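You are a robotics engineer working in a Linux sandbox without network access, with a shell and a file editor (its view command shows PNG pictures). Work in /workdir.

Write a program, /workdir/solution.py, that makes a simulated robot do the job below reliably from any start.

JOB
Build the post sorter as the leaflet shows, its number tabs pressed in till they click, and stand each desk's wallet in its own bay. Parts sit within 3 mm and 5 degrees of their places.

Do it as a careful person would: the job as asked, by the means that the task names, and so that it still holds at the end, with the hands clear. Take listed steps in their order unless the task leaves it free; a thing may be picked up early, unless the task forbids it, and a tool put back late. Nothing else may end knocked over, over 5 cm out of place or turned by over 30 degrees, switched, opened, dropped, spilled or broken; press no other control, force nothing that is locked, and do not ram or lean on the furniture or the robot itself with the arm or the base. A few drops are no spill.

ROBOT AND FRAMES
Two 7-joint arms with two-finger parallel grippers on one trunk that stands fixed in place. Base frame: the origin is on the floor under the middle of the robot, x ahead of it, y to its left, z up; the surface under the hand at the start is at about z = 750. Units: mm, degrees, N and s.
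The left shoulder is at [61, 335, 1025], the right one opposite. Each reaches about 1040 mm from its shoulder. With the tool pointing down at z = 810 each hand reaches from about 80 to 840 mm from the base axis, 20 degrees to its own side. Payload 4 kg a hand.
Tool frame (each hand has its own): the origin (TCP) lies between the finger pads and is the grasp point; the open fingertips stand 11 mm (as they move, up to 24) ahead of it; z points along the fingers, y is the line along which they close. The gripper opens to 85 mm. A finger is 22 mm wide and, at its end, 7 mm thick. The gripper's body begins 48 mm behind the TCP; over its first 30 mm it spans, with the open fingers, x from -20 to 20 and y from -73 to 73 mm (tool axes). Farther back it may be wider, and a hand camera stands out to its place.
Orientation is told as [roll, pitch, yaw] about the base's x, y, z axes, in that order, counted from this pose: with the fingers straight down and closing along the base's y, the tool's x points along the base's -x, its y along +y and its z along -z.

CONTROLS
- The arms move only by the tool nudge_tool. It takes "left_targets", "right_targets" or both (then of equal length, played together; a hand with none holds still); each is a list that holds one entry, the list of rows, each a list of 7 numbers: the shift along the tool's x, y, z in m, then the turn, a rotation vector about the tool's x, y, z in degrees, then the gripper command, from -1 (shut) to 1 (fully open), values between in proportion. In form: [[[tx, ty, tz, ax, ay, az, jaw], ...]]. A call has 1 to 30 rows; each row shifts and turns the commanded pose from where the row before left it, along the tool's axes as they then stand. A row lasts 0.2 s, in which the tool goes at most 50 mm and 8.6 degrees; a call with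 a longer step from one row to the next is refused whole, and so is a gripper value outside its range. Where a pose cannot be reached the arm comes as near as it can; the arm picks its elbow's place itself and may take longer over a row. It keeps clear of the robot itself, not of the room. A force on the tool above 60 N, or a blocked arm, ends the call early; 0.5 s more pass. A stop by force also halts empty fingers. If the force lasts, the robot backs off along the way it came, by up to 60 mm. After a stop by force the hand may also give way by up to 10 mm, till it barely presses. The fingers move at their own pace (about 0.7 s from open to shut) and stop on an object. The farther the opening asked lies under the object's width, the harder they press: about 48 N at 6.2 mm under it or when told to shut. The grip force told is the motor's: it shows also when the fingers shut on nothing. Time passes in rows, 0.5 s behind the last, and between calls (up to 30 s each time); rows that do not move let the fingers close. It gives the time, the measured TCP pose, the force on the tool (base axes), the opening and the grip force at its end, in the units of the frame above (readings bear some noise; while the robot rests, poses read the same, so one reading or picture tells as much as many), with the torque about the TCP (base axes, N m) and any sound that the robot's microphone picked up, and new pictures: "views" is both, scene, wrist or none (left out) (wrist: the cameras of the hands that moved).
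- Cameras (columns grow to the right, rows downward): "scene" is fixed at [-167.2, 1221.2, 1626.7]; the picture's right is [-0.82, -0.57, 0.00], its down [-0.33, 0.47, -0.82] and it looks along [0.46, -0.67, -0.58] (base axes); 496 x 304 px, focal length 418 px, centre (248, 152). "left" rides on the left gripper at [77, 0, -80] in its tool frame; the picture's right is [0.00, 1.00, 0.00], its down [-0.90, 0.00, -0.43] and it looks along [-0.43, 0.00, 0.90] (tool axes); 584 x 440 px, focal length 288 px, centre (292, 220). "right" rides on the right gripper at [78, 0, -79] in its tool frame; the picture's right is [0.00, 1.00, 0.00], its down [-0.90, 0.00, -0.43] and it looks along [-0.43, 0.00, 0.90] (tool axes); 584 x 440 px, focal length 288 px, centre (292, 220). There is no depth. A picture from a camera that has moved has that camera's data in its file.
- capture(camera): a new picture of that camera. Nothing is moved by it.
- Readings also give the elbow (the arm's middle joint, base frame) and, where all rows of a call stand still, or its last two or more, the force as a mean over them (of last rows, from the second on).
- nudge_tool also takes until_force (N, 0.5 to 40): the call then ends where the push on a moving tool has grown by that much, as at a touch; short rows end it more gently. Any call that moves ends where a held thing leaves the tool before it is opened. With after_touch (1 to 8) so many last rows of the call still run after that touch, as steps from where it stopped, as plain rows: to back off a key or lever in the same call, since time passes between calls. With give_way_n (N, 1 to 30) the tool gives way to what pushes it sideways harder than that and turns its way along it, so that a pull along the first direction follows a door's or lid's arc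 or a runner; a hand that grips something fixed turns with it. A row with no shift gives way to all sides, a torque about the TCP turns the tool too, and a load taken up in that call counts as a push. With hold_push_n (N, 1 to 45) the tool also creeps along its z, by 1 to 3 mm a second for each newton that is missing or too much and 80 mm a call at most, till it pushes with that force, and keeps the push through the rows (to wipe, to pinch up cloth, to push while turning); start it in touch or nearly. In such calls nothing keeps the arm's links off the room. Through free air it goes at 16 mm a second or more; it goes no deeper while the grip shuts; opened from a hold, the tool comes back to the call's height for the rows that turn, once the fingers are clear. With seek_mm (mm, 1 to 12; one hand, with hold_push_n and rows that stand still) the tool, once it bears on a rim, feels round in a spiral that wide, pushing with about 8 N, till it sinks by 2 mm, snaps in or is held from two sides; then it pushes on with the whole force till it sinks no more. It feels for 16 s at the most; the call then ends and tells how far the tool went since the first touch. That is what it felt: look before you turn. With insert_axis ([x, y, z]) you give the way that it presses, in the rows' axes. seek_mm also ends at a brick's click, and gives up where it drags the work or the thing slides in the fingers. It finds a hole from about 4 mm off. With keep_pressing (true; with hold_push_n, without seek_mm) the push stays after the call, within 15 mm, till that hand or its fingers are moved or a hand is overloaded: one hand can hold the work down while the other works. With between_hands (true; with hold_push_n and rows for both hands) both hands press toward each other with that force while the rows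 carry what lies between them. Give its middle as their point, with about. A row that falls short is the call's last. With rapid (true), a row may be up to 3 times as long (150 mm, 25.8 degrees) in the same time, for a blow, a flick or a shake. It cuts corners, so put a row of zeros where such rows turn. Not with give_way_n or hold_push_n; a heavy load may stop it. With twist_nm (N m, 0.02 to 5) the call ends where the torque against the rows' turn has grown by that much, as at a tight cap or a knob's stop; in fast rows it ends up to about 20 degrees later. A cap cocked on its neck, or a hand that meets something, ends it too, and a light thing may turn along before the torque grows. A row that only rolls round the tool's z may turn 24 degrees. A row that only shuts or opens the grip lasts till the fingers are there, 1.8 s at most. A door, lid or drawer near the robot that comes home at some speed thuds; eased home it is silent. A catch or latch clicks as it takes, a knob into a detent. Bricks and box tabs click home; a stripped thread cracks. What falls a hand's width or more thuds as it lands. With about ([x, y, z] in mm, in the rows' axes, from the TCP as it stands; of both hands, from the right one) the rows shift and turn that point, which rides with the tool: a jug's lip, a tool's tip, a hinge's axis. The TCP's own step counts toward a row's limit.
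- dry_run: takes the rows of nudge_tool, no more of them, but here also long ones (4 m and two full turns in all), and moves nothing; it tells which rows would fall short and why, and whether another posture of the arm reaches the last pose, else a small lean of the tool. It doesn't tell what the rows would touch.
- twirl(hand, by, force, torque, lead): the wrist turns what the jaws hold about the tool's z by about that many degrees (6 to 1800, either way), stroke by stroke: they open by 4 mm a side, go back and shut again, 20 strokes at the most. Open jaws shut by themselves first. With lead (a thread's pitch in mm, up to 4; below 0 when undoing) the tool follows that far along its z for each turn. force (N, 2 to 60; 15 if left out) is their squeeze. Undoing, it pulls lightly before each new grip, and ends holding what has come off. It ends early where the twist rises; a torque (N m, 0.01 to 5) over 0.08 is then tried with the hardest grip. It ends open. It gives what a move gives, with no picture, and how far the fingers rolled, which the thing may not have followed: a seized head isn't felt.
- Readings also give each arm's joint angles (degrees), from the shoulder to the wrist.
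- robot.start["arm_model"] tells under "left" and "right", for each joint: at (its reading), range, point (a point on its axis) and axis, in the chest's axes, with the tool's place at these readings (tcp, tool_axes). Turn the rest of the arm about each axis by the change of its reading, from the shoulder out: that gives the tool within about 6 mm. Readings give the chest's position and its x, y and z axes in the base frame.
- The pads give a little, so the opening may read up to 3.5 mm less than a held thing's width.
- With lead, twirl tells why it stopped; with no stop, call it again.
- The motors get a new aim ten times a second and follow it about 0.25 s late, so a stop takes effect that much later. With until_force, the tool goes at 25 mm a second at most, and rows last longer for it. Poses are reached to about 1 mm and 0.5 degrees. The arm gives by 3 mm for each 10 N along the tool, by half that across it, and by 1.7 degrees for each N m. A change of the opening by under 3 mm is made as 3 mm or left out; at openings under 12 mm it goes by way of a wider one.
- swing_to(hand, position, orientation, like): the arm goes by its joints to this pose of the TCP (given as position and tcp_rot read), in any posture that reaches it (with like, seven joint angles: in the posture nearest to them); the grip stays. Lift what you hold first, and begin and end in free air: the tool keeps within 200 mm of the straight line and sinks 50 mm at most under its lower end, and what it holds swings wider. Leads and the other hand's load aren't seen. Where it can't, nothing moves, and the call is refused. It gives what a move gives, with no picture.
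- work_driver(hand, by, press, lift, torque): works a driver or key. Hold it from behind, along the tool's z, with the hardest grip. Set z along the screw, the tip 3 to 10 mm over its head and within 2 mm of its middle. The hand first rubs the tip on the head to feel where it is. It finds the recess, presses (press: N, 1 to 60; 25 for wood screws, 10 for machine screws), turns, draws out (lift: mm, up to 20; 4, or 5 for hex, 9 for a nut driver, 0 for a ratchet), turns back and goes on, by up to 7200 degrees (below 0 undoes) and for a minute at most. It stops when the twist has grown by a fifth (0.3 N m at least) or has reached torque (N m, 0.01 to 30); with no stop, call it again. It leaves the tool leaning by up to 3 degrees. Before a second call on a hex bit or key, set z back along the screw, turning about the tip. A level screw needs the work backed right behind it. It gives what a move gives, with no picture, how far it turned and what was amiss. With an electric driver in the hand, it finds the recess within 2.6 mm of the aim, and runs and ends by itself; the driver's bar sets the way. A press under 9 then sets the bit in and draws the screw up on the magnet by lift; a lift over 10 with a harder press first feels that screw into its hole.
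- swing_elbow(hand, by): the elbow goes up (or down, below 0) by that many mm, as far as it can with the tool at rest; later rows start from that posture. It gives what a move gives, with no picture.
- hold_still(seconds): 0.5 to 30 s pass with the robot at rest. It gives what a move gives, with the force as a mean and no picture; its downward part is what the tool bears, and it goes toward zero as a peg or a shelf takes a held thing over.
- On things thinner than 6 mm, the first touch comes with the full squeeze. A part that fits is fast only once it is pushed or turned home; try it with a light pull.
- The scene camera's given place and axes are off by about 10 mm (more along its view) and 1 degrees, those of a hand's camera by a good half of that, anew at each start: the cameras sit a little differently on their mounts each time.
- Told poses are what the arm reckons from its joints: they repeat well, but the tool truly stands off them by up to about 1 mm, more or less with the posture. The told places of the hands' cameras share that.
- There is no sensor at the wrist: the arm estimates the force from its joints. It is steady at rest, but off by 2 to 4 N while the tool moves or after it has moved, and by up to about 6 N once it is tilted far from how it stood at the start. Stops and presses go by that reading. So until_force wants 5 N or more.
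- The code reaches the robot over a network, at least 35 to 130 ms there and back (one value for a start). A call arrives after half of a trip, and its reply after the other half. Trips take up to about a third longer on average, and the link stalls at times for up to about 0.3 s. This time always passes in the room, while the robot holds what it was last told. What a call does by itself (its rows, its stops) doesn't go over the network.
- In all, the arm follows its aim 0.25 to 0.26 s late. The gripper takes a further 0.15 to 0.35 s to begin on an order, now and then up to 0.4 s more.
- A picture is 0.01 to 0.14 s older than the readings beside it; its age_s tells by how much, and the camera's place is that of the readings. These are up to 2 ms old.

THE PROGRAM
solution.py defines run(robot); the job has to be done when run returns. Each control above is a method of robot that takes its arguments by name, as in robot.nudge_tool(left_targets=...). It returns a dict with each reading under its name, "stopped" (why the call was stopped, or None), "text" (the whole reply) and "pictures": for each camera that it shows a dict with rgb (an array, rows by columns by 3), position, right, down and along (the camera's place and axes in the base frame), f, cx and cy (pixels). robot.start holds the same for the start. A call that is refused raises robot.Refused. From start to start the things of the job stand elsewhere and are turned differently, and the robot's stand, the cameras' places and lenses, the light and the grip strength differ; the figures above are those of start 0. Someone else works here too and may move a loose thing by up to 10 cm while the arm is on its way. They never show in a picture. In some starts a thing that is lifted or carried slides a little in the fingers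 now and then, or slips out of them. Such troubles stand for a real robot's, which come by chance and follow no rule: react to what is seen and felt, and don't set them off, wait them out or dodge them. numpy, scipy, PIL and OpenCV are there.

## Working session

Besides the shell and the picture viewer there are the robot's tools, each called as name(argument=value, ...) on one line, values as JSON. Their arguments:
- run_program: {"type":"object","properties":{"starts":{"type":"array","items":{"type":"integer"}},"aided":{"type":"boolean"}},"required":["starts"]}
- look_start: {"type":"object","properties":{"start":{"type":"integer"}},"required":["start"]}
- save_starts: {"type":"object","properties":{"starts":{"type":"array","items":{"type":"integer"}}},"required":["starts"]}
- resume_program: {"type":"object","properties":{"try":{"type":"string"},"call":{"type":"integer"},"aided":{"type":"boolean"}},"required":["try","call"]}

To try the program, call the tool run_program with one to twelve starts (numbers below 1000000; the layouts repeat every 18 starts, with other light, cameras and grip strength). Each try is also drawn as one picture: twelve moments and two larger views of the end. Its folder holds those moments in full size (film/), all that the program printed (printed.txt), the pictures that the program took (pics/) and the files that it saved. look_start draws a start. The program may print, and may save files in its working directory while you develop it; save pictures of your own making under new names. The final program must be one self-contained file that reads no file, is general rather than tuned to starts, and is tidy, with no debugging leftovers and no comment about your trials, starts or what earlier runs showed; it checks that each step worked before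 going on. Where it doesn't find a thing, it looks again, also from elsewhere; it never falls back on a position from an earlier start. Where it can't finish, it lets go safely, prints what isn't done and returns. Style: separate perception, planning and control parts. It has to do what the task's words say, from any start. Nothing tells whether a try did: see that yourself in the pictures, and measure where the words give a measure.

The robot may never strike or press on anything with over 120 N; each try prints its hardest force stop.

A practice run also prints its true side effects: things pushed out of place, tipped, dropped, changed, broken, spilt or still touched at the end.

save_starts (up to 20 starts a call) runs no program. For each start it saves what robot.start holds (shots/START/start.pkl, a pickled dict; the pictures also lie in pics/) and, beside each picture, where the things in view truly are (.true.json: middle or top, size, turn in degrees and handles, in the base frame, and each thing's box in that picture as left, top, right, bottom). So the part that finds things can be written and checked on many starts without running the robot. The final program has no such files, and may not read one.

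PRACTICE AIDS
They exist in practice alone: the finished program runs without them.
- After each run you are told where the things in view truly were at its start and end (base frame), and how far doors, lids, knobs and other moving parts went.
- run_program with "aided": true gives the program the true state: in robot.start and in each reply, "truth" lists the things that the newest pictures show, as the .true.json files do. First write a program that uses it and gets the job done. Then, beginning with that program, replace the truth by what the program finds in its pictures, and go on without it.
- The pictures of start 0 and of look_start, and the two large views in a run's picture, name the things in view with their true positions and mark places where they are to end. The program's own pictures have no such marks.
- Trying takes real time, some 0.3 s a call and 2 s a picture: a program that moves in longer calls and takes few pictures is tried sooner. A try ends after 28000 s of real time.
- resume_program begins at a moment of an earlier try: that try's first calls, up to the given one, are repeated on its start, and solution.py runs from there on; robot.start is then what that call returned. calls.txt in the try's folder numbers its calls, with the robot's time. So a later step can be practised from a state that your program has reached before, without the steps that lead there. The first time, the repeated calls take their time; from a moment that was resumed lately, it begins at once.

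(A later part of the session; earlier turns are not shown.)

```bash
cd /workdir && wc src/*.py && cat build.sh
```

```text
   124    439   3468 src/00_head.py
   233   1400  10168 src/10_shapes.py
   268   1673  13163 src/20_perception.py
   188   1266  10238 src/22_tabs.py
   129    735   5989 src/30_kinematics.py
   334   2170  16743 src/32_planning.py
   349   1650  15422 src/40_control.py
   268   1672  14345 src/45_scout.py
   253   1218  11965 src/50_job.py
  2146  12223 101501 total
#!/bin/bash
cd /workdir; python3 - "$@" <<'P'
import sys,glob
parts=[open(f).read().strip('\n') for f in sorted(glob.glob('/workdir/src/*.py'))]
open('/workdir/dev/sol.py','w').write('\n\n\n'.join(parts)+'\n')
parts+=[open(f).read().strip('\n') for f in sys.argv[1:]]
open('/workdir/solution.py','w').write('\n\n\n'.join(parts)+'\n')
P
python3 -c "import ast;ast.parse(open('/workdir/solution.py').read())"
```

```bash
cd /workdir && cat src/00_head.py src/10_shapes.py src/20_perception.py
```

```text
"""Builds the post sorter as its leaflet shows and stands the wallets in their bays.

The left hand does the work with its own camera; the right hand is parked.
Parts of this file: geometry, the things' shapes, perception, planning, control, the job.
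Units are mm, degrees and N. A pose is a 4 x 4 matrix.
"""
import contextlib
import copy
import functools
import itertools
from dataclasses import dataclass

import cv2
import numpy as np
from scipy import ndimage
from scipy.optimize import least_squares, linear_sum_assignment
from scipy.spatial.transform import Rotation


class Trouble(Exception):
    """A step did not work out."""


# ======================================================================================
# Geometry
# ======================================================================================

def shift(x=0.0, y=0.0, z=0.0):
    pose = np.eye(4)
    pose[:3, 3] = x, y, z
    return pose


def turn(x=0.0, y=0.0, z=0.0):
    """The turn by a rotation vector."""
    pose = np.eye(4)
    pose[:3, :3] = cv2.Rodrigues(np.radians([x, y, z]))[0]
    return pose


def place(x, y, z, yaw):
    return shift(x, y, z) @ turn(z=yaw)


def nudge(step):
    """The pose for six numbers: a shift and a rotation vector."""
    return shift(*step[:3]) @ turn(*step[3:6])


def step_of(pose):
    """The six numbers of a pose: the inverse of nudge."""
    return np.r_[pose[:3, 3], Rotation.from_matrix(pose[:3, :3]).as_rotvec(degrees=True)]


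def inverse(pose):
    back = np.eye(4)
    back[:3, :3] = pose[:3, :3].T
    back[:3, 3] = -pose[:3, :3].T @ pose[:3, 3]
    return back


def apply(pose, points):
    return np.asarray(points, float) @ pose[:3, :3].T + pose[:3, 3]


def wrap(angle, period=360.0):
    return (angle + period / 2) % period - period / 2


def yaw_of(pose):
    """The twist of a pose about the vertical."""
    return np.degrees(np.arctan2(pose[1, 0] - pose[0, 1], pose[0, 0] + pose[1, 1]))


def distance(a, b):
    return float(np.linalg.norm(a[:3, 3] - b[:3, 3]))


def angle_between(a, b):
    return float(np.linalg.norm(step_of(inverse(a) @ b)[3:]))


def at_height(pose, z):
    return shift(z=z - pose[2, 3]) @ pose


DOWN = np.diag([-1.0, 1.0, -1.0, 1.0])  # the tool with its fingers straight down
CORNERS = np.array(list(itertools.product((-1, 1), repeat=3)))


@dataclass
class Box:
    pose: np.ndarray
    half: np.ndarray

    @staticmethod
    def spanning(x, y, z):
        low, high = np.sort([x, y, z], axis=1).T.astype(float)
        return Box(shift(*(low + high) / 2), (high - low) / 2)

    def moved(self, pose):
        return Box(pose @ self.pose, self.half)

    def grown(self, by):
        return Box(self.pose, self.half + by)

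    def gap_to(self, points):
        """Signed distance of points from the box."""
        out = np.abs(apply(inverse(self.pose), points)) - self.half
        return np.linalg.norm(np.maximum(out, 0), axis=-1) + np.minimum(out.max(-1), 0)

    def hides(self, eye, points):
        """Which points lie behind the box as seen from eye."""
        back = inverse(self.pose)
        start = apply(back, eye)
        ray = apply(back, points) - start
        ray[np.abs(ray) < 1e-9] = 1e-9
        a, b = (-self.half - start) / ray, (self.half - start) / ray
        enter, leave = np.minimum(a, b).max(-1), np.maximum(a, b).min(-1)
        return (enter < leave) & (enter < 1) & (leave > 0)


def moved(boxes, pose):
    return [box.moved(pose) for box in boxes]
# ======================================================================================
# The things' shapes, and their places on the base as the leaflet shows them
# ======================================================================================

TABLE = 750.0
DESKS = ("red", "orange", "yellow", "green", "blue", "purple")  # 007 to 012, left to right
PITCH = 42.0  # from bay to bay
DECK = 19.5  # the base's upper face above the table


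class Shape:
    """A solid made of boxes, and samples of the edges that show in a picture.

    An outline is (corners, sign): with sign 1 the picture is darker to the left of the way
    along the corners, as seen from above; with 0 that is not known.
    """

    def __init__(self, boxes, outlines, spacing=4.0):
        self.boxes, self.outlines = boxes, outlines
        points, tangents, signs = [], [], []
        for corners, sign in outlines:
            for a, b in itertools.pairwise(np.array(corners, float)):
                length = np.linalg.norm(b - a)
                end = min(1.5 / length, 0.35)
                for share in np.linspace(end, 1 - end, max(3, round(length / spacing))):
                    points.append(a + share * (b - a))
                    tangents.append((b - a) / length)
                    signs.append(sign)
        self.points, self.tangents, self.signs = map(np.array, (points, tangents, signs))
        ways = np.abs(self.tangents.reshape(-1, 3)).argmax(1)
        self.weights = np.bincount(ways)[ways] ** -0.7  # the few edges across a long thing count more

    @staticmethod
    def joined(parts):
        """One shape from pairs of a shape and its pose, without the outlines of holes that are filled."""
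        boxes, outlines = [], []
        for shape, pose in parts[::-1]:
            for corners, sign in shape.outlines:
                corners = apply(pose, corners)
                if all(box.gap_to(corners).max() > 1.5 for box in boxes):
                    outlines.append((corners, sign))
            boxes += moved(shape.boxes, pose)
        return Shape(boxes, outlines)


def rectangle(x, y, z, sign=0):
    corners = [(x[0], y[0]), (x[1], y[0]), (x[1], y[1]), (x[0], y[1]), (x[0], y[0])]
    return [(*corner, z) for corner in corners], sign


def around(middle, size):
    return middle - size / 2, middle + size / 2


def box_outlines(x, y, z):
    posts = [([(a, b, z[0]), (a, b, z[1])], 0) for a in x for b in y]
    return [rectangle(x, y, z[0]), rectangle(x, y, z[1]), *posts]


def block(x, y, z, spacing=4.0):
    return Shape([Box.spanning(x, y, z)], box_outlines(x, y, z), spacing)


def base_shape():
    """Origin on the table under its middle, x to the right, y to the back."""
    x, y, lip, stops = around(0, 280), around(0, 246), around(-80, 5.3), around(93.6, 4.3)
    boxes = [Box.spanning(x, y, (0, DECK)), Box.spanning(x, lip, (0, 31.6))]
    outlines = [rectangle(x, y, DECK), rectangle(x, lip, 31.6)]
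    for k in range(-3, 4):
        outlines.append(rectangle(around(k * PITCH, 6.4 if abs(k) == 3 else 4.3), (-51, 69), DECK, 1))
    for k in np.arange(6) - 2.5:
        outlines.append(rectangle(around(k * PITCH, 24.4), around(-108, 10.5), DECK, 1))
        outlines.append(rectangle(around(k * PITCH, 27), stops, 31.6))
        boxes.append(Box.spanning(around(k * PITCH, 27), stops, (0, 31.6)))
    return Shape(boxes, outlines)


def plate_shape(thickness):
    """Origin on the top edge, halfway along the plate; y to the high end."""
    x = around(0, thickness)
    runs = [((-96.5, -45.6), (-41, 0), (76.5, 0)), ((77, -8), (90, -8)), ((90.4, 0), (96.3, 0))]
    outlines = [([(side, y, z) for y, z in run], 0) for side in x for run in runs]
    outlines += [([(x[0], y, z), (x[1], y, z)], 0) for y, z in (*runs[0], *runs[2])]
    slope = Box.spanning(x, (-71.8, 0), (-36, 0)).moved(shift(0, -41, 0) @ turn(x=39.4))
    boxes = [Box.spanning(x, (-41, 76.3), (-94, 0)), Box.spanning(x, (76.3, 96.5), (-94, -8)),
             Box.spanning(x, (-96.5, -41), (-94, -45.6)), Box.spanning(x, (90.4, 96.5), (-8, 0)),
             Box.spanning(x, (-71.5, 47.5), (-109, -94)), slope]
    return Shape(boxes, outlines)


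def rail_shape():
    """Origin in the middle of the top face, which is brighter than the shadows beside it."""
    x, y, z = around(0, 276), around(0, 12), (-26, 0)
    sides = [([(138 * way, -6 * way, 0), (-138 * way, -6 * way, 0)], 1) for way in (-1, 1)]
    ends = [([(end, -6, 0), (end, 6, 0), (end, 6, -26), (end, -6, -26), (end, -6, 0)], 0) for end in x]
    return Shape([Box.spanning(x, y, z)], sides + ends)


def toppled_rail_shape():
    """The rail on its side, with the same origin; its notches, which show dark, are toward -y."""
    x, y = around(0, 276), (-26, 0)
    notches = [around(k * PITCH, 6.8 if abs(k) == 3 else 4.8) for k in range(-3, 4)]
    outlines = [([(b, -24, 6), (b, -18, 6), (a, -18, 6), (a, -24, 6)], 1) for a, b in notches]
    return Shape([Box.spanning(x, y, (-6, 6))], [rectangle(x, y, 6), *outlines])


def stand_shape():
    """The wooden stand for the tabs; origin on the table under its middle."""
    x, y = around(0, 200), around(0, 84)
    holes = [rectangle(around(a, 25.6), around(b, 11.6), STAND_TOP, 1) for a, b in STAND_HOLES]
    return Shape([Box.spanning(x, y, (0, STAND_TOP))], [rectangle(x, y, STAND_TOP), *holes])


def desk_shape():
    """The desk's front right corner: x to the back along the gap to the next desk."""
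    edges = [([(0, -150, 0), (0, -4, 0), (140, -4, 0)], 1), ([(140, 4, 0), (0, 4, 0), (0, 200, 0)], 1)]
    return Shape([PARTITION, LEAFLET], edges)


def tab_shape():
    """Origin in the middle of the head, x along its width, y through its faces, z up."""
    parts = (around(0, 34), around(0, 14), around(0, 21)), (around(0, 23.6), around(0, 9.6), (-20.5, -10.5))
    head, tongue = (box_outlines(*part) for part in parts)
    return Shape([Box.spanning(*part) for part in parts], head + tongue[:1] + tongue[2:], spacing=2.0)


PARTITION = Box.spanning((148, 800), (-6, 6), (0, 200))
LEAFLET = Box.spanning((0, 300), (560, 1130), (-300, 0)).moved(shift(435) @ turn(y=-62))  # roughly
STAND_TOP = 13.0
STAND_HOLES = [(x, y) for x in (-66, 0, 66) for y in (-24, 24)]
BASE, STAND, DESK, TAB = base_shape(), stand_shape(), desk_shape(), tab_shape()
DIVIDER, END_WALL = plate_shape(4), plate_shape(6)
RAIL, TOPPLED_RAIL = rail_shape(), toppled_rail_shape()
WALLET = block(around(0, 14), around(0, 161.5), (-114, 0))  # origin in the middle of the top face
PLATE_RACK = block(around(0, 230), around(-6, 180), (0, 17.7))
WALLET_RACK = block(around(0, 236), around(0, 184), (0, 30))
PLATE_SEATS = [shift(33 * k, 0, 113) for k in range(-3, 4)]  # in their rack
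WALLET_SEATS = [shift(38 * k, 0, 118) for k in np.arange(6) - 2.5]

END_WALLS = {f"{side} end wall": shift(PITCH * k, 20.6, 114.7) for side, k in (("left", -3), ("right", 3))}
DIVIDERS = {f"divider {k + 3}": shift(PITCH * k, 20.6, 114.7) for k in range(-2, 3)}
RAIL_PLACE = shift(0, 103.9, 124.7)
SOCKETS = {desk: shift(PITCH * (k - 2.5), -108, DECK + 10.5) for k, desk in enumerate(DESKS)}
BAYS = {desk: shift(PITCH * (k - 2.5), 7, DECK + 114) for k, desk in enumerate(DESKS)}


def tab_corners(pose):
    return np.concatenate([apply(pose @ box.pose, box.half * CORNERS) for box in TAB.boxes])


def resting(tab_pose, floor):
    return shift(z=floor - tab_corners(tab_pose)[:, 2].min()) @ tab_pose


def is_upright(tab_pose):
    return tab_pose[2, 2] > 0.95


def is_lying(tab_pose):
    return abs(tab_pose[2, 1]) > 0.995


def fingertip(width):
    """How far the fingertips stand ahead of the tool's origin at an opening."""
    return float(np.interp(width, (0, 20, 45, 65, 85), (24.3, 24, 22, 18, 11)))


def fingers(width):
    """The fingers and their links as boxes in the tool's frame, for an opening."""
    half, tip = width / 2, fingertip(width)
    knuckle = np.interp(width, (0, 45, 85), (63, 69, 75))
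    boxes = []
    for side in (-1, 1):
        for x, y, z in ((11, (half, half + 6.5), (tip - 7, tip)),
                        (11, (half, half + 13), (tip - 38, tip - 7)),
                        (13.5, (half, min(half + 34, knuckle)), (tip - 58, tip - 38)),
                        (13.5, (half, min(half + 50, knuckle)), (tip - 72, tip - 58)),
                        (13.5, (half, knuckle), (-90, tip - 72)),
                        (20, (half / 2, half + 24), (-90, tip - 50))):
            boxes.append(Box.spanning((-x, x), (side * y[0], side * y[1]), z))
    return boxes


PALM = [Box.spanning((-38, 38), (-45, 45), (-140, -85)),
        Box.spanning((-57, 98), (-20, 20), (-120, -85)),  # with the camera
        Box.spanning((-46, 80), (-46, 46), (-170, -140)),
        Box.spanning((-46, 46), (-46, 46), (-350, -170))]  # the wrist


@dataclass(eq=False)
class Thing:
    name: str
    shape: Shape
    pose: np.ndarray
    carrier: "Thing" = None  # what it stands in
    is_lost: bool = False  # then pose tells only where to look first

    def __post_init__(self):
        self.first_pose = self.pose

    @property
    def boxes(self):
        return [] if self.is_lost else moved(self.shape.boxes, self.pose)


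class World:
    """Where the things are believed to be."""

    def __init__(self):
        self.things = {}

    def __getitem__(self, name):
        return self.things[name]

    def add(self, name, shape, pose, carrier=None):
        thing = self.things.setdefault(name, Thing(name, shape, pose))
        thing.pose, thing.carrier, thing.is_lost = pose, carrier, False
        return thing

    def boxes(self, *but):
        return [box for thing in self.things.values() if thing not in but for box in thing.boxes]

    def riders(self, carrier):
        return [thing for thing in self.things.values() if thing.carrier is carrier]

    def shape_of(self, group):
        """The shape of several things together, in the frame of the first."""
        return Shape.joined([(thing.shape, inverse(group[0].pose) @ thing.pose) for thing in group])

    def move(self, carrier, pose):
        for thing in self.riders(carrier):
            thing.pose = pose @ inverse(carrier.pose) @ thing.pose
        carrier.pose = pose
# ======================================================================================
# Perception: pictures, and shapes matched to their edges
# ======================================================================================

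FLAT = (0, 1, 5)  # the ways in which a thing on the table can move: along x and y, about z
LEVEL = (0, 1, 2, 5)  # the same and along z, as it seems to a camera that is not yet calibrated


def sample(image, pixels):
    pixels = pixels.astype(np.float32)
    return cv2.remap(image, pixels[..., 0], pixels[..., 1], cv2.INTER_LINEAR,
                     borderMode=cv2.BORDER_REPLICATE)


class View:
    """A picture from the hand's camera."""

    def __init__(self, picture, tool, width, mount, grey):
        self.rgb = cv2.GaussianBlur(picture["rgb"].astype(np.float32), (0, 0), 0.6)
        self.focal = picture["f"]
        self.centre = np.array([picture["cx"], picture["cy"]]) - 0.5
        self.told = shift(*picture["position"])
        axes = np.stack([picture["right"], picture["down"], picture["along"]], 1)
        self.told[:3, :3] = Rotation.from_matrix(axes).as_matrix()
        self.mount, self.grey = mount, grey
        self.tool = tool
        self.fingers = [box.grown(1.5) for box in moved(fingers(width), tool)]
        slopes = np.linalg.norm(np.diff(self.rgb[:230], axis=1), axis=2) / np.sqrt(3)
        self.faint = max(1.2, 2.0 * float(np.percentile(slopes, 40)))  # weaker edges are grain

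    @property
    def camera(self):
        return self.told @ self.mount

    @property
    def eye(self):
        return self.camera[:3, 3]

    def project(self, points, camera=None):
        local = apply(inverse(self.camera if camera is None else camera), points)
        return local[..., :2] / np.maximum(local[..., 2:], 1) * self.focal + self.centre

    def on_level(self, pixels, z):
        """Where the pixels' rays meet the height z."""
        flat = (np.asarray(pixels, float) - self.centre) / self.focal
        rays = np.concatenate([flat, np.ones_like(flat[..., :1])], -1) @ self.camera[:3, :3].T
        return self.eye + rays * (z - self.eye[2]) / np.minimum(rays[..., 2:], -0.05)

    def in_frame(self, pixels, border=4):
        size = np.array(self.rgb.shape[1::-1])
        return ((pixels > border) & (pixels < size - 1 - border)).all(-1)

    def shows(self, points, boxes=()):
        """Which points are in the picture and behind neither the fingers nor the boxes."""
        seen, eye = self.in_frame(self.project(points)), self.eye
        for box in [*self.fingers, *boxes]:
            seen[seen] = ~box.hides(eye, points[seen])
        return seen

    def colour_at(self, points):
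        return np.median(sample(self.rgb, self.project(points)[None])[0], axis=0)


def drawn_edges(view, points, tangents):
    """Where edge samples lie in a view, and the ways along and across them."""
    pixels = view.project(points)
    along = view.project(points + 0.1 * tangents) - pixels
    along /= np.linalg.norm(along, axis=1, keepdims=True) + 1e-9
    return pixels, along, np.stack([-along[:, 1], along[:, 0]], 1)


def find_edges(view, points, tangents, signs, reach):
    """Searches across each edge sample: the pixels found, the ways across, and which were found."""
    pixels, along, across = drawn_edges(view, points, tangents)
    steps = np.arange(-reach - 7, reach + 7.01, 0.5)
    grid = pixels[:, None] + across[:, None] * steps[:, None]
    profile = sum(sample(view.rgb, grid + k * along[:, None]) for k in (-1.5, 0, 1.5)) / 3
    slope = profile[:, 2:] - profile[:, :-2]
    slope = (slope - np.median(slope, axis=1, keepdims=True))[:, 12:-12]  # less that of soft shadows
    steps = steps[14:-14]
    strength = np.where(signs[:, None] == 0, np.linalg.norm(slope, axis=2) / np.sqrt(3),
                        slope.mean(2) * signs[:, None])
    before, middle, after = strength[:, :-2], strength[:, 1:-1], strength[:, 2:]
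    peaks = (middle >= before) & (middle > after) & (middle > view.faint)
    nearness = np.exp(-(steps / reach) ** 2)
    best = np.argmax(peaks * nearness * np.sqrt(np.abs(middle)), axis=1)
    rows = np.arange(len(points))
    before, middle, after = before[rows, best], middle[rows, best], after[rows, best]
    offset = steps[best] + 0.25 * (before - after) / np.minimum(before - 2 * middle + after, -1e-6)
    return pixels + across * offset[:, None], across, peaks[rows, best]


def visible(view, shape, pose, blockers):
    """The numbers of the shape's edge samples that ought to show in the view."""
    own = [box.grown(-0.3) for box in moved(shape.boxes, pose)]
    return np.flatnonzero(view.shows(apply(pose, shape.points), [*own, *blockers]))


def edge_matches(view, shape, pose, chosen, reach):
    """Of the chosen edge samples those that are found in the view: numbers, pixels, ways across."""
    if not len(chosen):
        return chosen, np.zeros((0, 2)), np.zeros((0, 2))
    points, tangents = apply(pose, shape.points[chosen]), shape.tangents[chosen] @ pose[:3, :3].T
    pixels, across, found = find_edges(view, points, tangents, shape.signs[chosen], reach)
    return chosen[found], pixels[found], across[found]


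def misses(view, shape, match, pose, camera=None):
    numbers, pixels, across = match
    return ((view.project(apply(pose, shape.points[numbers]), camera) - pixels) * across).sum(1)


def support(views, shape, pose, blockers=(), least=0.15):
    """The share of the shape's visible edges that the pictures bear out.

    It drops where less than the share least of all its edges can be seen.
    """
    good = total = 0
    for view in views:
        chosen = visible(view, shape, pose, blockers)
        match = edge_matches(view, shape, pose, chosen, 2)
        good += shape.weights[match[0]] @ (np.abs(misses(view, shape, match, pose)) < 1)
        total += shape.weights[chosen].sum()
    return good / max(total, least * shape.weights.sum())


def variations(pose, free, axes=None):
    """A function from values to poses near pose.

    free tells which of the three shifts and three turns, along the axes given, the values are.
    """
    pivot = np.eye(4) if axes is None else axes.copy()
    pivot[:3, 3] = pose[:3, 3]
    rest = inverse(pivot) @ pose

    def posed(values):
        step = np.zeros(6)
        step[list(free)] = values
        return pivot @ nudge(step) @ rest

    return posed


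def fit(views, shape, pose, blockers=(), free=FLAT, axes=None, reaches=(5, 3, 2)):
    """The pose near the given one at which the shape's edges lie on those in the pictures."""
    chosen = [visible(view, shape, pose, blockers) for view in views]
    for reach in reaches:
        posed = variations(pose, free, axes)
        matches = [edge_matches(view, shape, pose, numbers, reach) for view, numbers in zip(views, chosen)]

        def errors(values):
            trial = posed(values)
            return np.concatenate([0.1 * values, *(misses(view, shape, match, trial)
                                                   for view, match in zip(views, matches))])

        pose = posed(least_squares(errors, np.zeros(len(free)), loss="cauchy",
                                   f_scale=max(0.4, reach / 4), max_nfev=8, ftol=1e-3).x)
    return pose


def calibrate(views, base):
    """Finds how the camera sits on the hand from several views of the base, and moves both to fit.

    Returns the views that bore the result out.
    """
    mount = views[0].mount
    base.pose = at_height(base.pose, TABLE)
    poses = [fit([view], BASE, locate([view], BASE, base.pose, 40, 4, free=LEVEL)[0], free=range(6))
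             for view in views]
    for _ in range(4):
        used = [(view, edge_matches(view, BASE, pose, visible(view, BASE, pose, ()), 2))
                for view, pose in zip(views, poses) if support([view], BASE, pose) > 0.8]
        posed = variations(base.pose, FLAT)

        def errors(values):
            pose, trial = posed(values[6:]), mount @ nudge(values[:6])
            usual = step_of(trial) / (2, 2, 2, 0.2, 0.2, 0.2)
            return np.concatenate([usual, *(misses(view, BASE, match, pose, view.told @ trial)
                                            for view, match in used)])

        values = least_squares(errors, np.zeros(9), loss="soft_l1", f_scale=0.5, x_scale="jac").x
        base.pose = posed(values[6:])
        mount[:] = mount @ nudge(values[:6])
        poses = [fit([view], BASE, base.pose) for view in views]
    return [view for view, pose in zip(views, poses)
            if support([view], BASE, pose) > 0.8 and distance(pose, base.pose) < 2]


def locate(views, shape, guess, reach, turning, blockers=(), free=FLAT):
    """The best pose of a level shape within reach and turning of a guess, and its support."""
    yaws = yaw_of(guess) + np.arange(-turning, turning + 0.1, 2.0)
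    heights = guess[2, 3] + np.array((0, -9, 9, -18, 18, -27, 27) if 2 in free else [0])
    poses = [fit(views, shape, pose, blockers, free)
             for z in heights for pose in search(views[0], shape, z, guess[:2, 3], reach, yaws)]
    return max(((pose, support(views, shape, pose, blockers)) for pose in poses), key=lambda pair: pair[1])


def search(view, shape, z, middle, reach, yaws, count=3, cell=2.5):
    """The likeliest level poses of a shape with its origin at height z, within reach of middle."""
    usable = np.abs(shape.tangents[:, 2]) < 0.7
    for box in shape.boxes:
        usable &= box.gap_to(shape.points + (0, 0, 1)) > 0.3
    crosswise = np.abs(shape.tangents[:, 0]) > 0.7
    groups = np.flatnonzero(usable & crosswise), np.flatnonzero(usable & ~crosswise)
    chosen = np.concatenate([group[np.linspace(0, len(group) - 1, min(80, 3 * len(group))).astype(int)]
                             for group in groups])
    points, signs = shape.points[chosen], shape.signs[chosen]
    heights = np.round((points[:, 2] - points[:, 2].max()) / 8) * 8 + points[:, 2].max()
    facing = np.degrees(np.arctan2(-shape.tangents[chosen, 0], shape.tangents[chosen, 1]))
    rim = int(np.linalg.norm(points[:, :2], axis=1).max() / cell) + 2
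    inner = int(reach / cell)
    axis = np.arange(-inner - rim, inner + rim + 1) * cell
    x, y = np.meshgrid(middle[0] + axis, middle[1] + axis, indexing="ij")
    maps = {height: edge_maps(view, np.stack([x, y, np.full_like(x, z + height)], -1))
            for height in set(heights)}
    size = 2 * inner + 1
    best, best_yaw = np.zeros((size, size), np.uint16), np.zeros((size, size))
    for yaw in yaws:
        corners = np.round(apply(turn(z=yaw), points)[:, :2] / cell).astype(int) + rim
        ways = np.round((facing + yaw) / 22.5).astype(int) % 16
        total = np.zeros((size, size), np.uint16)
        for (i, j), way, height, sign in zip(corners, ways, heights, signs):
            total += maps[height][way if sign else 16 + way % 8][i:i + size, j:j + size]
        best_yaw[total > best] = yaw
        best = np.maximum(best, total)
    poses = []
    for _ in range(count):
        i, j = np.unravel_index(best.argmax(), best.shape)
        poses.append(place(x[i + rim, 0], y[0, j + rim], z, best_yaw[i, j]))
        best[max(i - 3, 0):i + 4, max(j - 3, 0):j + 4] = 0
    return poses


def edge_maps(view, grid):
    """For a level grid of points: how clearly the picture brightens along each of 16 ways,
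    and then how clearly it changes at all along each of 8."""
    pixels = view.project(grid)
    image = sample(view.rgb, pixels)
    dx, dy = (cv2.Sobel(image, cv2.CV_32F, *order) / 8 for order in ((0, 1), (1, 0)))
    dx, dy = (slope - cv2.medianBlur(slope, 5) for slope in (dx, dy))  # less that of soft shadows
    x, y, xx, xy, yy = (one @ np.full(3, 1 / 3, np.float32) for one in (dx, dy, dx * dx, dx * dy, dy * dy))
    size = np.sqrt(xx + yy) + 1e-6
    clear = np.clip(size / view.faint - 0.5, 0, 1.5) / 1.5 * view.in_frame(pixels)
    ways = np.float32([(np.cos(angle), np.sin(angle)) for angle in np.arange(16) * np.pi / 8])
    shares = [np.maximum(c * x + s * y, 0) / size for c, s in ways]
    shares += [np.sqrt(np.abs(c * c * xx + 2 * c * s * xy + s * s * yy)) / size for c, s in ways[:8]]
    maps = [cv2.GaussianBlur(np.float32(255 * clear * share ** 6), (0, 0), 0.7) for share in shares]
    return [one.astype(np.uint16) for one in maps]


def discover(views, shape, z, turning, blockers=(), allowed=lambda pose: True, free=FLAT):
    """Searches all that the views show for a level shape: its likely poses, the likeliest first.

    turning is half of the range of yaws in which the shape looks different.
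    """
    found = []
    for view in views:
        middle = view.on_level(view.centre * (1, 0.65), z)[:2]
        reach = 0.65 * (view.eye[2] - z)
        for pose in search(view, shape, z, middle, reach, np.arange(-turning, turning, 2.0), count=4):
            pose = fit([view], shape, pose, blockers, free)
            if allowed(pose):
                found.append((support([view], shape, pose, blockers, least=0.45), pose))
    poses = []
    for _, pose in sorted(found, key=lambda pair: -pair[0]):
        if all(distance(pose, other) > 25 for other in poses):
            poses.append(pose)
    return poses
```

```bash
cd /workdir && cat src/22_tabs.py src/30_kinematics.py
```

```text
# ======================================================================================
# Perception: colours, and tabs matched to their outlines
# ======================================================================================

PAINTS = {"red": (4, 0.66), "orange": (23, 0.75), "yellow": (44, 0.74), "green": (127, 0.41),
          "blue": (217, 0.6), "purple": (274, 0.45), "navy": (237, 0.42), "wood": (32, 0.45),
          "grey": (0, 0.0)}  # hue and saturation, where the base counts as grey

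# The turns with which a tab can rest on a level face.
LYING, UPRIGHT = turn(x=90), np.eye(4)
RESTS = [LYING, UPRIGHT, turn(y=90), turn(x=180)]


def paint_distances(rgb, grey, sheen=0.0):
    """How far the colours in an array lie from each of the paints, which sheen may pale by that share."""
    hsv = cv2.cvtColor(np.float32((rgb + 1) / grey).reshape(1, -1, 3), cv2.COLOR_RGB2HSV)
    tints = (hsv[..., 1] * np.exp(1j * np.radians(hsv[..., 0]))).reshape(rgb.shape[:-1])
    distances = {}
    for name, (hue, saturation) in PAINTS.items():
        turned = tints * np.exp(-1j * np.radians(hue))
        palest = saturation * (1 - sheen * (0.3 if name in ("orange", "yellow", "wood") else 1))
        distances[name] = np.abs(turned - np.clip(turned.real, palest, saturation))
    return distances


def top_paint(view, pose):
    """How far the colour of a plate's or wallet's top edge lies from each of the paints."""
    return paint_distances(view.colour_at(apply(pose, [(0, y, 0) for y in range(-30, 71, 10)])), view.grey)


def paint_map(view, name):
    """How surely each pixel shows that paint, from 0 to 1; print on it counts as paint."""
    distances = paint_distances(view.rgb, view.grey, sheen=0.3)
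    lead = np.min([d for other, d in distances.items() if other not in (name, "navy")], axis=0) - distances[name]
    sure = np.clip(0.5 + lead / 0.25, 0, 1) * np.clip(view.rgb.max(2) / (0.1 * view.grey.mean()) - 1, 0, 1)
    solid = ndimage.binary_fill_holes(ndimage.binary_closing(sure > 0.35, iterations=2))
    return np.maximum(sure, ndimage.binary_erosion(solid))


def covered(view, pixels, boxes):
    """At which pixels one of the boxes shows."""
    ends, hit = view.on_level(pixels, TABLE - 50), np.zeros(len(pixels), bool)
    for box in boxes:
        hit[~hit] = box.hides(view.eye, ends[~hit])
    return hit


def coloured_patches(view, paint, blockers):
    """The middle pixels of the patches of paint that are about as large as a tab."""
    rows, columns = np.nonzero(paint > 0.5)
    free = ~covered(view, np.c_[columns, rows], [*view.fingers, *(box.grown(3) for box in blockers)])
    mask = np.zeros(paint.shape, np.uint8)
    mask[rows[free], columns[free]] = 1
    _, _, stats, middles = cv2.connectedComponentsWithStats(ndimage.binary_opening(mask).astype(np.uint8))
    depths = (view.on_level(middles, TABLE + 15) - view.eye) @ view.camera[:3, 2]
    areas = stats[:, cv2.CC_STAT_AREA] * (depths / view.focal) ** 2
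    return middles[1:][(areas[1:] > 150) & (areas[1:] < 2200)]


class Patch:
    """The part of a paint map round a point, to which a tab's outline can be matched."""

    def __init__(self, view, paint, point, world, sunk=False):
        self.view = view
        self.boxes = TAB.boxes[:1] if sunk else TAB.boxes  # in a hole only the head shows
        radius = 34 * view.focal / np.linalg.norm(point - view.eye)
        steps = np.arange(-int(radius), radius, 1 + radius // 45)
        offsets = np.stack(np.meshgrid(steps, steps), -1).reshape(-1, 2)
        pixels = np.round(view.project(point)) + offsets[np.hypot(*offsets.T) < radius]
        pixels = pixels[view.in_frame(pixels, 0)]
        self.pixels = pixels[~covered(view, pixels, [*view.fingers, *hiders(world)])]
        self.paint = paint[self.pixels[:, 1].astype(int), self.pixels[:, 0].astype(int)]

    def outline(self, pose):
        """How much of each pixel a tab with that pose would cover."""
        outside = []
        for box in self.boxes:
            corners = self.view.project(apply(pose @ box.pose, box.half * CORNERS))
            hull = corners[cv2.convexHull(corners.astype(np.float32), returnPoints=False)[:, 0]]
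            sides = np.roll(hull, -1, axis=0) - hull
            normals = sides[:, ::-1] * (1, -1) / (np.linalg.norm(sides, axis=1, keepdims=True) + 1e-9)
            outside.append((self.pixels @ normals.T - (hull * normals).sum(1)).max(1))
        return 0.5 - 0.5 * np.tanh(np.min(outside, axis=0) + 0.2)

    def overlap(self, pose):
        outline = self.outline(pose)
        return np.minimum(outline, self.paint).sum() / max(np.maximum(outline, self.paint).sum(), 50)

    def middle(self, weights):
        return np.average(self.pixels, axis=0, weights=weights + 1e-9)

    def guesses(self, rest, floor):
        """Poses with all yaws for a tab that rests with that turn at the height floor, the likeliest first."""
        middle = self.middle(self.paint)
        poses = [resting(turn(z=yaw) @ rest, floor) for yaw in range(0, 360, 15)]
        for pose in poses:
            pose[:3, 3] = self.view.on_level(middle, pose[2, 3])
            pose[:3, 3] = self.view.on_level(2 * middle - self.middle(self.outline(pose)), pose[2, 3])
        return sorted(poses, key=self.overlap, reverse=True)


def match_tab(patches, pose, world, free=FLAT):
    """The tab's pose near the given one that fits paint and edges best, and how well, from 0 to 1."""
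    posed, views = variations(pose, free), [patch.view for patch in patches]
    others = [box for thing in world.things.values() if thing.shape is not TAB for box in thing.boxes]

    def errors(values):
        trial = posed(values)
        return np.concatenate([0.02 * values, *(patch.outline(trial) - patch.paint for patch in patches)])

    pose = posed(least_squares(errors, np.zeros(len(free)), max_nfev=20, ftol=1e-4).x)
    pose = fit(views, TAB, pose, others, free, reaches=(3, 2))
    return pose, (np.mean([patch.overlap(pose) for patch in patches]) + support(views, TAB, pose, others)) / 2


def floor_under(point, world):
    """The height of what a tab would rest on there."""
    tops = [TABLE + top for name, top in (("stand", STAND_TOP), ("base", DECK))
            if world[name].boxes[0].gap_to([*point[:2], TABLE + 5]) < 0]
    return max([TABLE, *tops])


def may_be_tab(point, world):
    """Whether a point is over the desk, and away from the leaflet with its coloured drawings."""
    point = apply(inverse(world["desk"].pose), point)
    return point[0] > -5 and LEAFLET.gap_to(point) > 50


def hiders(world):
    """The boxes of the things that may hide a tab or bear its colours."""
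    return [box for thing in world.things.values() if thing.shape not in (TAB, STAND, BASE)
            for box in thing.boxes]


def spot_tab(view, desk, world):
    """The best match for a desk's tab anywhere in a view: its pose, and how good it is."""
    paint, matches = paint_map(view, desk), [(None, 0.0)]
    holes = [world["stand"].pose @ shift(x, y, STAND_TOP + 10.5) for x, y in STAND_HOLES]
    holes.append(world["base"].pose @ SOCKETS[desk])
    for pixel in coloured_patches(view, paint, hiders(world))[:3]:
        point = view.on_level(pixel, TABLE + 15)
        if not may_be_tab(point, world):
            continue
        for hole in holes:
            if np.linalg.norm(view.on_level(pixel, hole[2, 3])[:2] - hole[:2, 3]) < 10:
                pose, score = match_tab([Patch(view, paint, point, world, sunk=True)], hole, world)
                matches.append((pose, score + (0.03 if distance(pose, hole) < 2.5 else -0.2)))
        patch, floors = Patch(view, paint, point, world), {floor_under(point + 15 * way, world) for way in CORNERS}
        for floor, rest in itertools.product(floors, RESTS):
            for guess in patch.guesses(rest, floor)[:3 if rest is LYING else 1]:
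                pose, score = match_tab([patch], guess, world)
                is_rare = rest is not LYING and rest is not UPRIGHT
                matches.append((pose, score - 0.05 * is_rare - 0.2 * (floor != floor_under(pose[:3, 3], world))))
    return max(matches, key=lambda match: match[1])


def rematch_tab(views, desk, pose, world):
    """Matches a tab that is expected to lie as pose tells, but for a small shift and twist."""
    point = pose[:3, 3]
    sunk = is_upright(pose) and point[2] < floor_under(point, world) + 15
    return match_tab([Patch(view, paint_map(view, desk), point, world, sunk) for view in views], pose, world)


def study_tab(views, desk, point, world):
    """The pose of a tab near a point from views from several sides, however it lies, and how well it fits."""
    paints = [paint_map(view, desk) for view in views]
    for _ in range(3):
        patches = [Patch(view, paint, point, world) for view, paint in zip(views, paints)]
        patches = [patch for patch in patches if (patch.paint > 0.5).sum() > 60]
        if len(patches) < 2:
            return None, 0.0
        point = least_squares(lambda point: np.concatenate(
            [patch.view.project(point) - patch.middle(patch.paint > 0.5) for patch in patches]), point).x
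    guesses = [shift(*point) @ turn(z=yaw) @ turn(x=tip) @ turn(y=spin) @ shift(z=3.5)
               for tip, step in ((90, 360), (60, 60), (30, 36), (0, 30))
               for yaw in range(0, 360, step) for spin in (0, 30, 60)]
    guesses.sort(key=lambda pose: -sum(patch.overlap(pose) for patch in patches))
    for _ in range(2):  # its outline is nearly square, so the best match is then tried in all four turns
        pose, score = max((match_tab(patches, guess, world, range(6)) for guess in guesses[:4]),
                          key=lambda match: match[1])
        guesses = [pose @ shift(z=-3.5) @ turn(y=spin) @ shift(z=3.5) for spin in range(0, 360, 90)]
    settled = [resting(pose, floor_under(corner, world)) for corner in tab_corners(pose)]
    matches = [(next((one for one in settled if distance(one, pose) < 4), pose), score - 0.04)]
    views = [patch.view for patch in patches]
    for flat, score in (spot_tab(view, desk, world) for view in views):
        if score > 0.6:
            matches.append(rematch_tab(views, desk, flat, world))
    return max(matches, key=lambda match: match[1])
# ======================================================================================
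# Planning: the arm's joints and the tool's paths
# ======================================================================================

REACH = 720.0  # from the shoulder to the wrist, with the elbow still a little bent
PARKED = np.array([-44, 18, 0, 75, 0, 87, 0])  # joint angles: high up, at the arm's own side


def line(start, goal, laps=0, mm=40.0, degrees=8.0):
    """Poses along the straight way, the yaw going round by so many extra laps."""
    yaws = [yaw_of(pose @ DOWN) for pose in (start, goal)]
    leans = [step_of(turn(z=-yaw) @ pose @ DOWN)[3:] for yaw, pose in zip(yaws, (start, goal))]
    swing = wrap(yaws[1] - yaws[0]) + 360 * laps
    turning = abs(swing) + np.linalg.norm(leans[1] - leans[0])
    count = int(np.ceil(max(distance(start, goal) / mm, turning / degrees, 1e-6)))
    shares = np.arange(1, count + 1) / count
    if count > 3:  # start and end gently
        speeds = np.r_[0.35, 0.7, np.ones(count - 2), 0.7, 0.35]
        shares = np.cumsum(speeds) / speeds.sum()
    return [place(*(start[:3, 3] + s * (goal[:3, 3] - start[:3, 3])), yaws[0] + s * swing)
            @ turn(*(leans[0] + s * (leans[1] - leans[0]))) @ DOWN for s in shares]


def straightened(tool):
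    return place(*tool[:3, 3], yaw_of(tool @ DOWN)) @ DOWN


class Kinematics:
    """Foretells how the joints will move along a path of the tool."""

    def __init__(self, start, side):
        model = start["arm_model"][side]
        chest = shift(*start["chest position"])
        self.rest = np.array(model["at"], float)
        self.limits = np.array(model["range"], float)
        self.limits[:4] = (-125, 125), (-40, 110), (-120, 120), (15, self.limits[3, 1])  # elbow up and bent
        self.limits[5, 0] = 10  # the wrist bent too
        self.points = apply(chest, model["point"])
        self.axes = np.array(model["axis"], float)
        self.tool = chest @ shift(*model["tcp"])
        self.tool[:3, :3] = Rotation.from_matrix(np.array(model["tool_axes"]).T).as_matrix()
        self.shoulder = self.points[1]
        self.wrist = apply(inverse(self.tool), self.points[5])

    def within_reach(self, pose):
        return 245 < np.linalg.norm(apply(pose, self.wrist) - self.shoulder) < REACH

    def leaned(self, pose):
        """The pose, leaned toward the shoulder as far as the arm's length asks."""
        for _ in range(4):
            tip, wrist = pose[:3, 3], apply(pose, self.wrist)
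            span = np.linalg.norm(wrist - self.shoulder)
            if span < REACH + 0.1:
                break
            axis = np.cross(wrist - tip, self.shoulder - wrist) / span
            pose = shift(*tip) @ turn(*np.degrees((span - REACH) * axis / (axis @ axis))) @ shift(*-tip) @ pose
        return pose

    def path(self, start, goal, laps=0, mm=40.0, degrees=8.0):
        """The straight way to goal, on which the tool leans where it would be out of reach."""
        poses = [start]
        for pose in map(self.leaned, line(start, goal, laps, mm, degrees)):
            is_steep = np.trace(poses[-1][:3, :3].T @ pose[:3, :3]) < 1 + 2 * np.cos(np.radians(8.4))
            poses += line(poses[-1], pose) if is_steep else [pose]
        return poses[1:]

    def forward(self, joints):
        """The tool's pose and its Jacobian (m and rad per rad)."""
        pose, points, axes = np.eye(4), [], []
        for point, axis, angle in zip(self.points, self.axes, joints - self.rest):
            points.append(apply(pose, point))
            axes.append(pose[:3, :3] @ axis)
            hinge = turn(*(axis * angle))
            hinge[:3, 3] = point - hinge[:3, :3] @ point
            pose = pose @ hinge
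        pose = pose @ self.tool
        levers = (pose[:3, 3] - np.array(points)) / 1000
        return pose, np.c_[np.cross(axes, levers), axes].T

    def spare(self, joints):
        """How far each joint is from its limits, in degrees; the last needs only half the room."""
        return np.minimum(joints - self.limits[:, 0], self.limits[:, 1] - joints) * (1, 1, 1, 1, 1, 1, 2)

    def follow(self, joints, path):
        """The joints at the path's end, and the least room to a limit that they approach on the way."""
        joints, room, at_first = np.array(joints, float), np.inf, self.spare(joints)
        for goal in path:
            for _ in range(8):
                pose, jacobian = self.forward(joints)
                spin = cv2.Rodrigues(goal[:3, :3] @ pose[:3, :3].T)[0].ravel()
                miss = np.r_[(goal[:3, 3] - pose[:3, 3]) / 1000, spin]
                if np.abs(miss).max() < 0.002:
                    break
                damped = jacobian @ jacobian.T + 1e-4 * np.eye(6)
                joints += np.degrees(jacobian.T @ np.linalg.solve(damped, miss))
            else:
                return joints, -np.inf
            spare = self.spare(joints)
            room = np.min(spare, initial=room, where=spare < at_first - 1)
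        return joints, room

    def parked(self):
        return Posture(self, PARKED, self.forward(PARKED)[0])

    def joints_for(self, tool):
        """The joints with which the arm comes to that pose from where it parks."""
        return self.follow(PARKED, line(self.parked().tool, tool))[0]

    def best_laps(self, joints, start, goal):
        """The way round to goal that leaves the joints the most room: laps, end joints, room."""
        best = None
        for laps in (0, -1, 1):
            path = self.path(start, goal, laps)
            if laps and len(path) > 56:
                continue
            end, room = self.follow(joints, path[1::2] + path[-1:])
            worth = min(room, 15) - 2 * abs(laps)
            if best is None or worth > best[0]:
                best = worth, laps, end, room
            if worth >= 13:
                break
        return best[1:]


@dataclass
class Posture:
    kinematics: Kinematics
    joints: np.ndarray
    tool: np.ndarray
```

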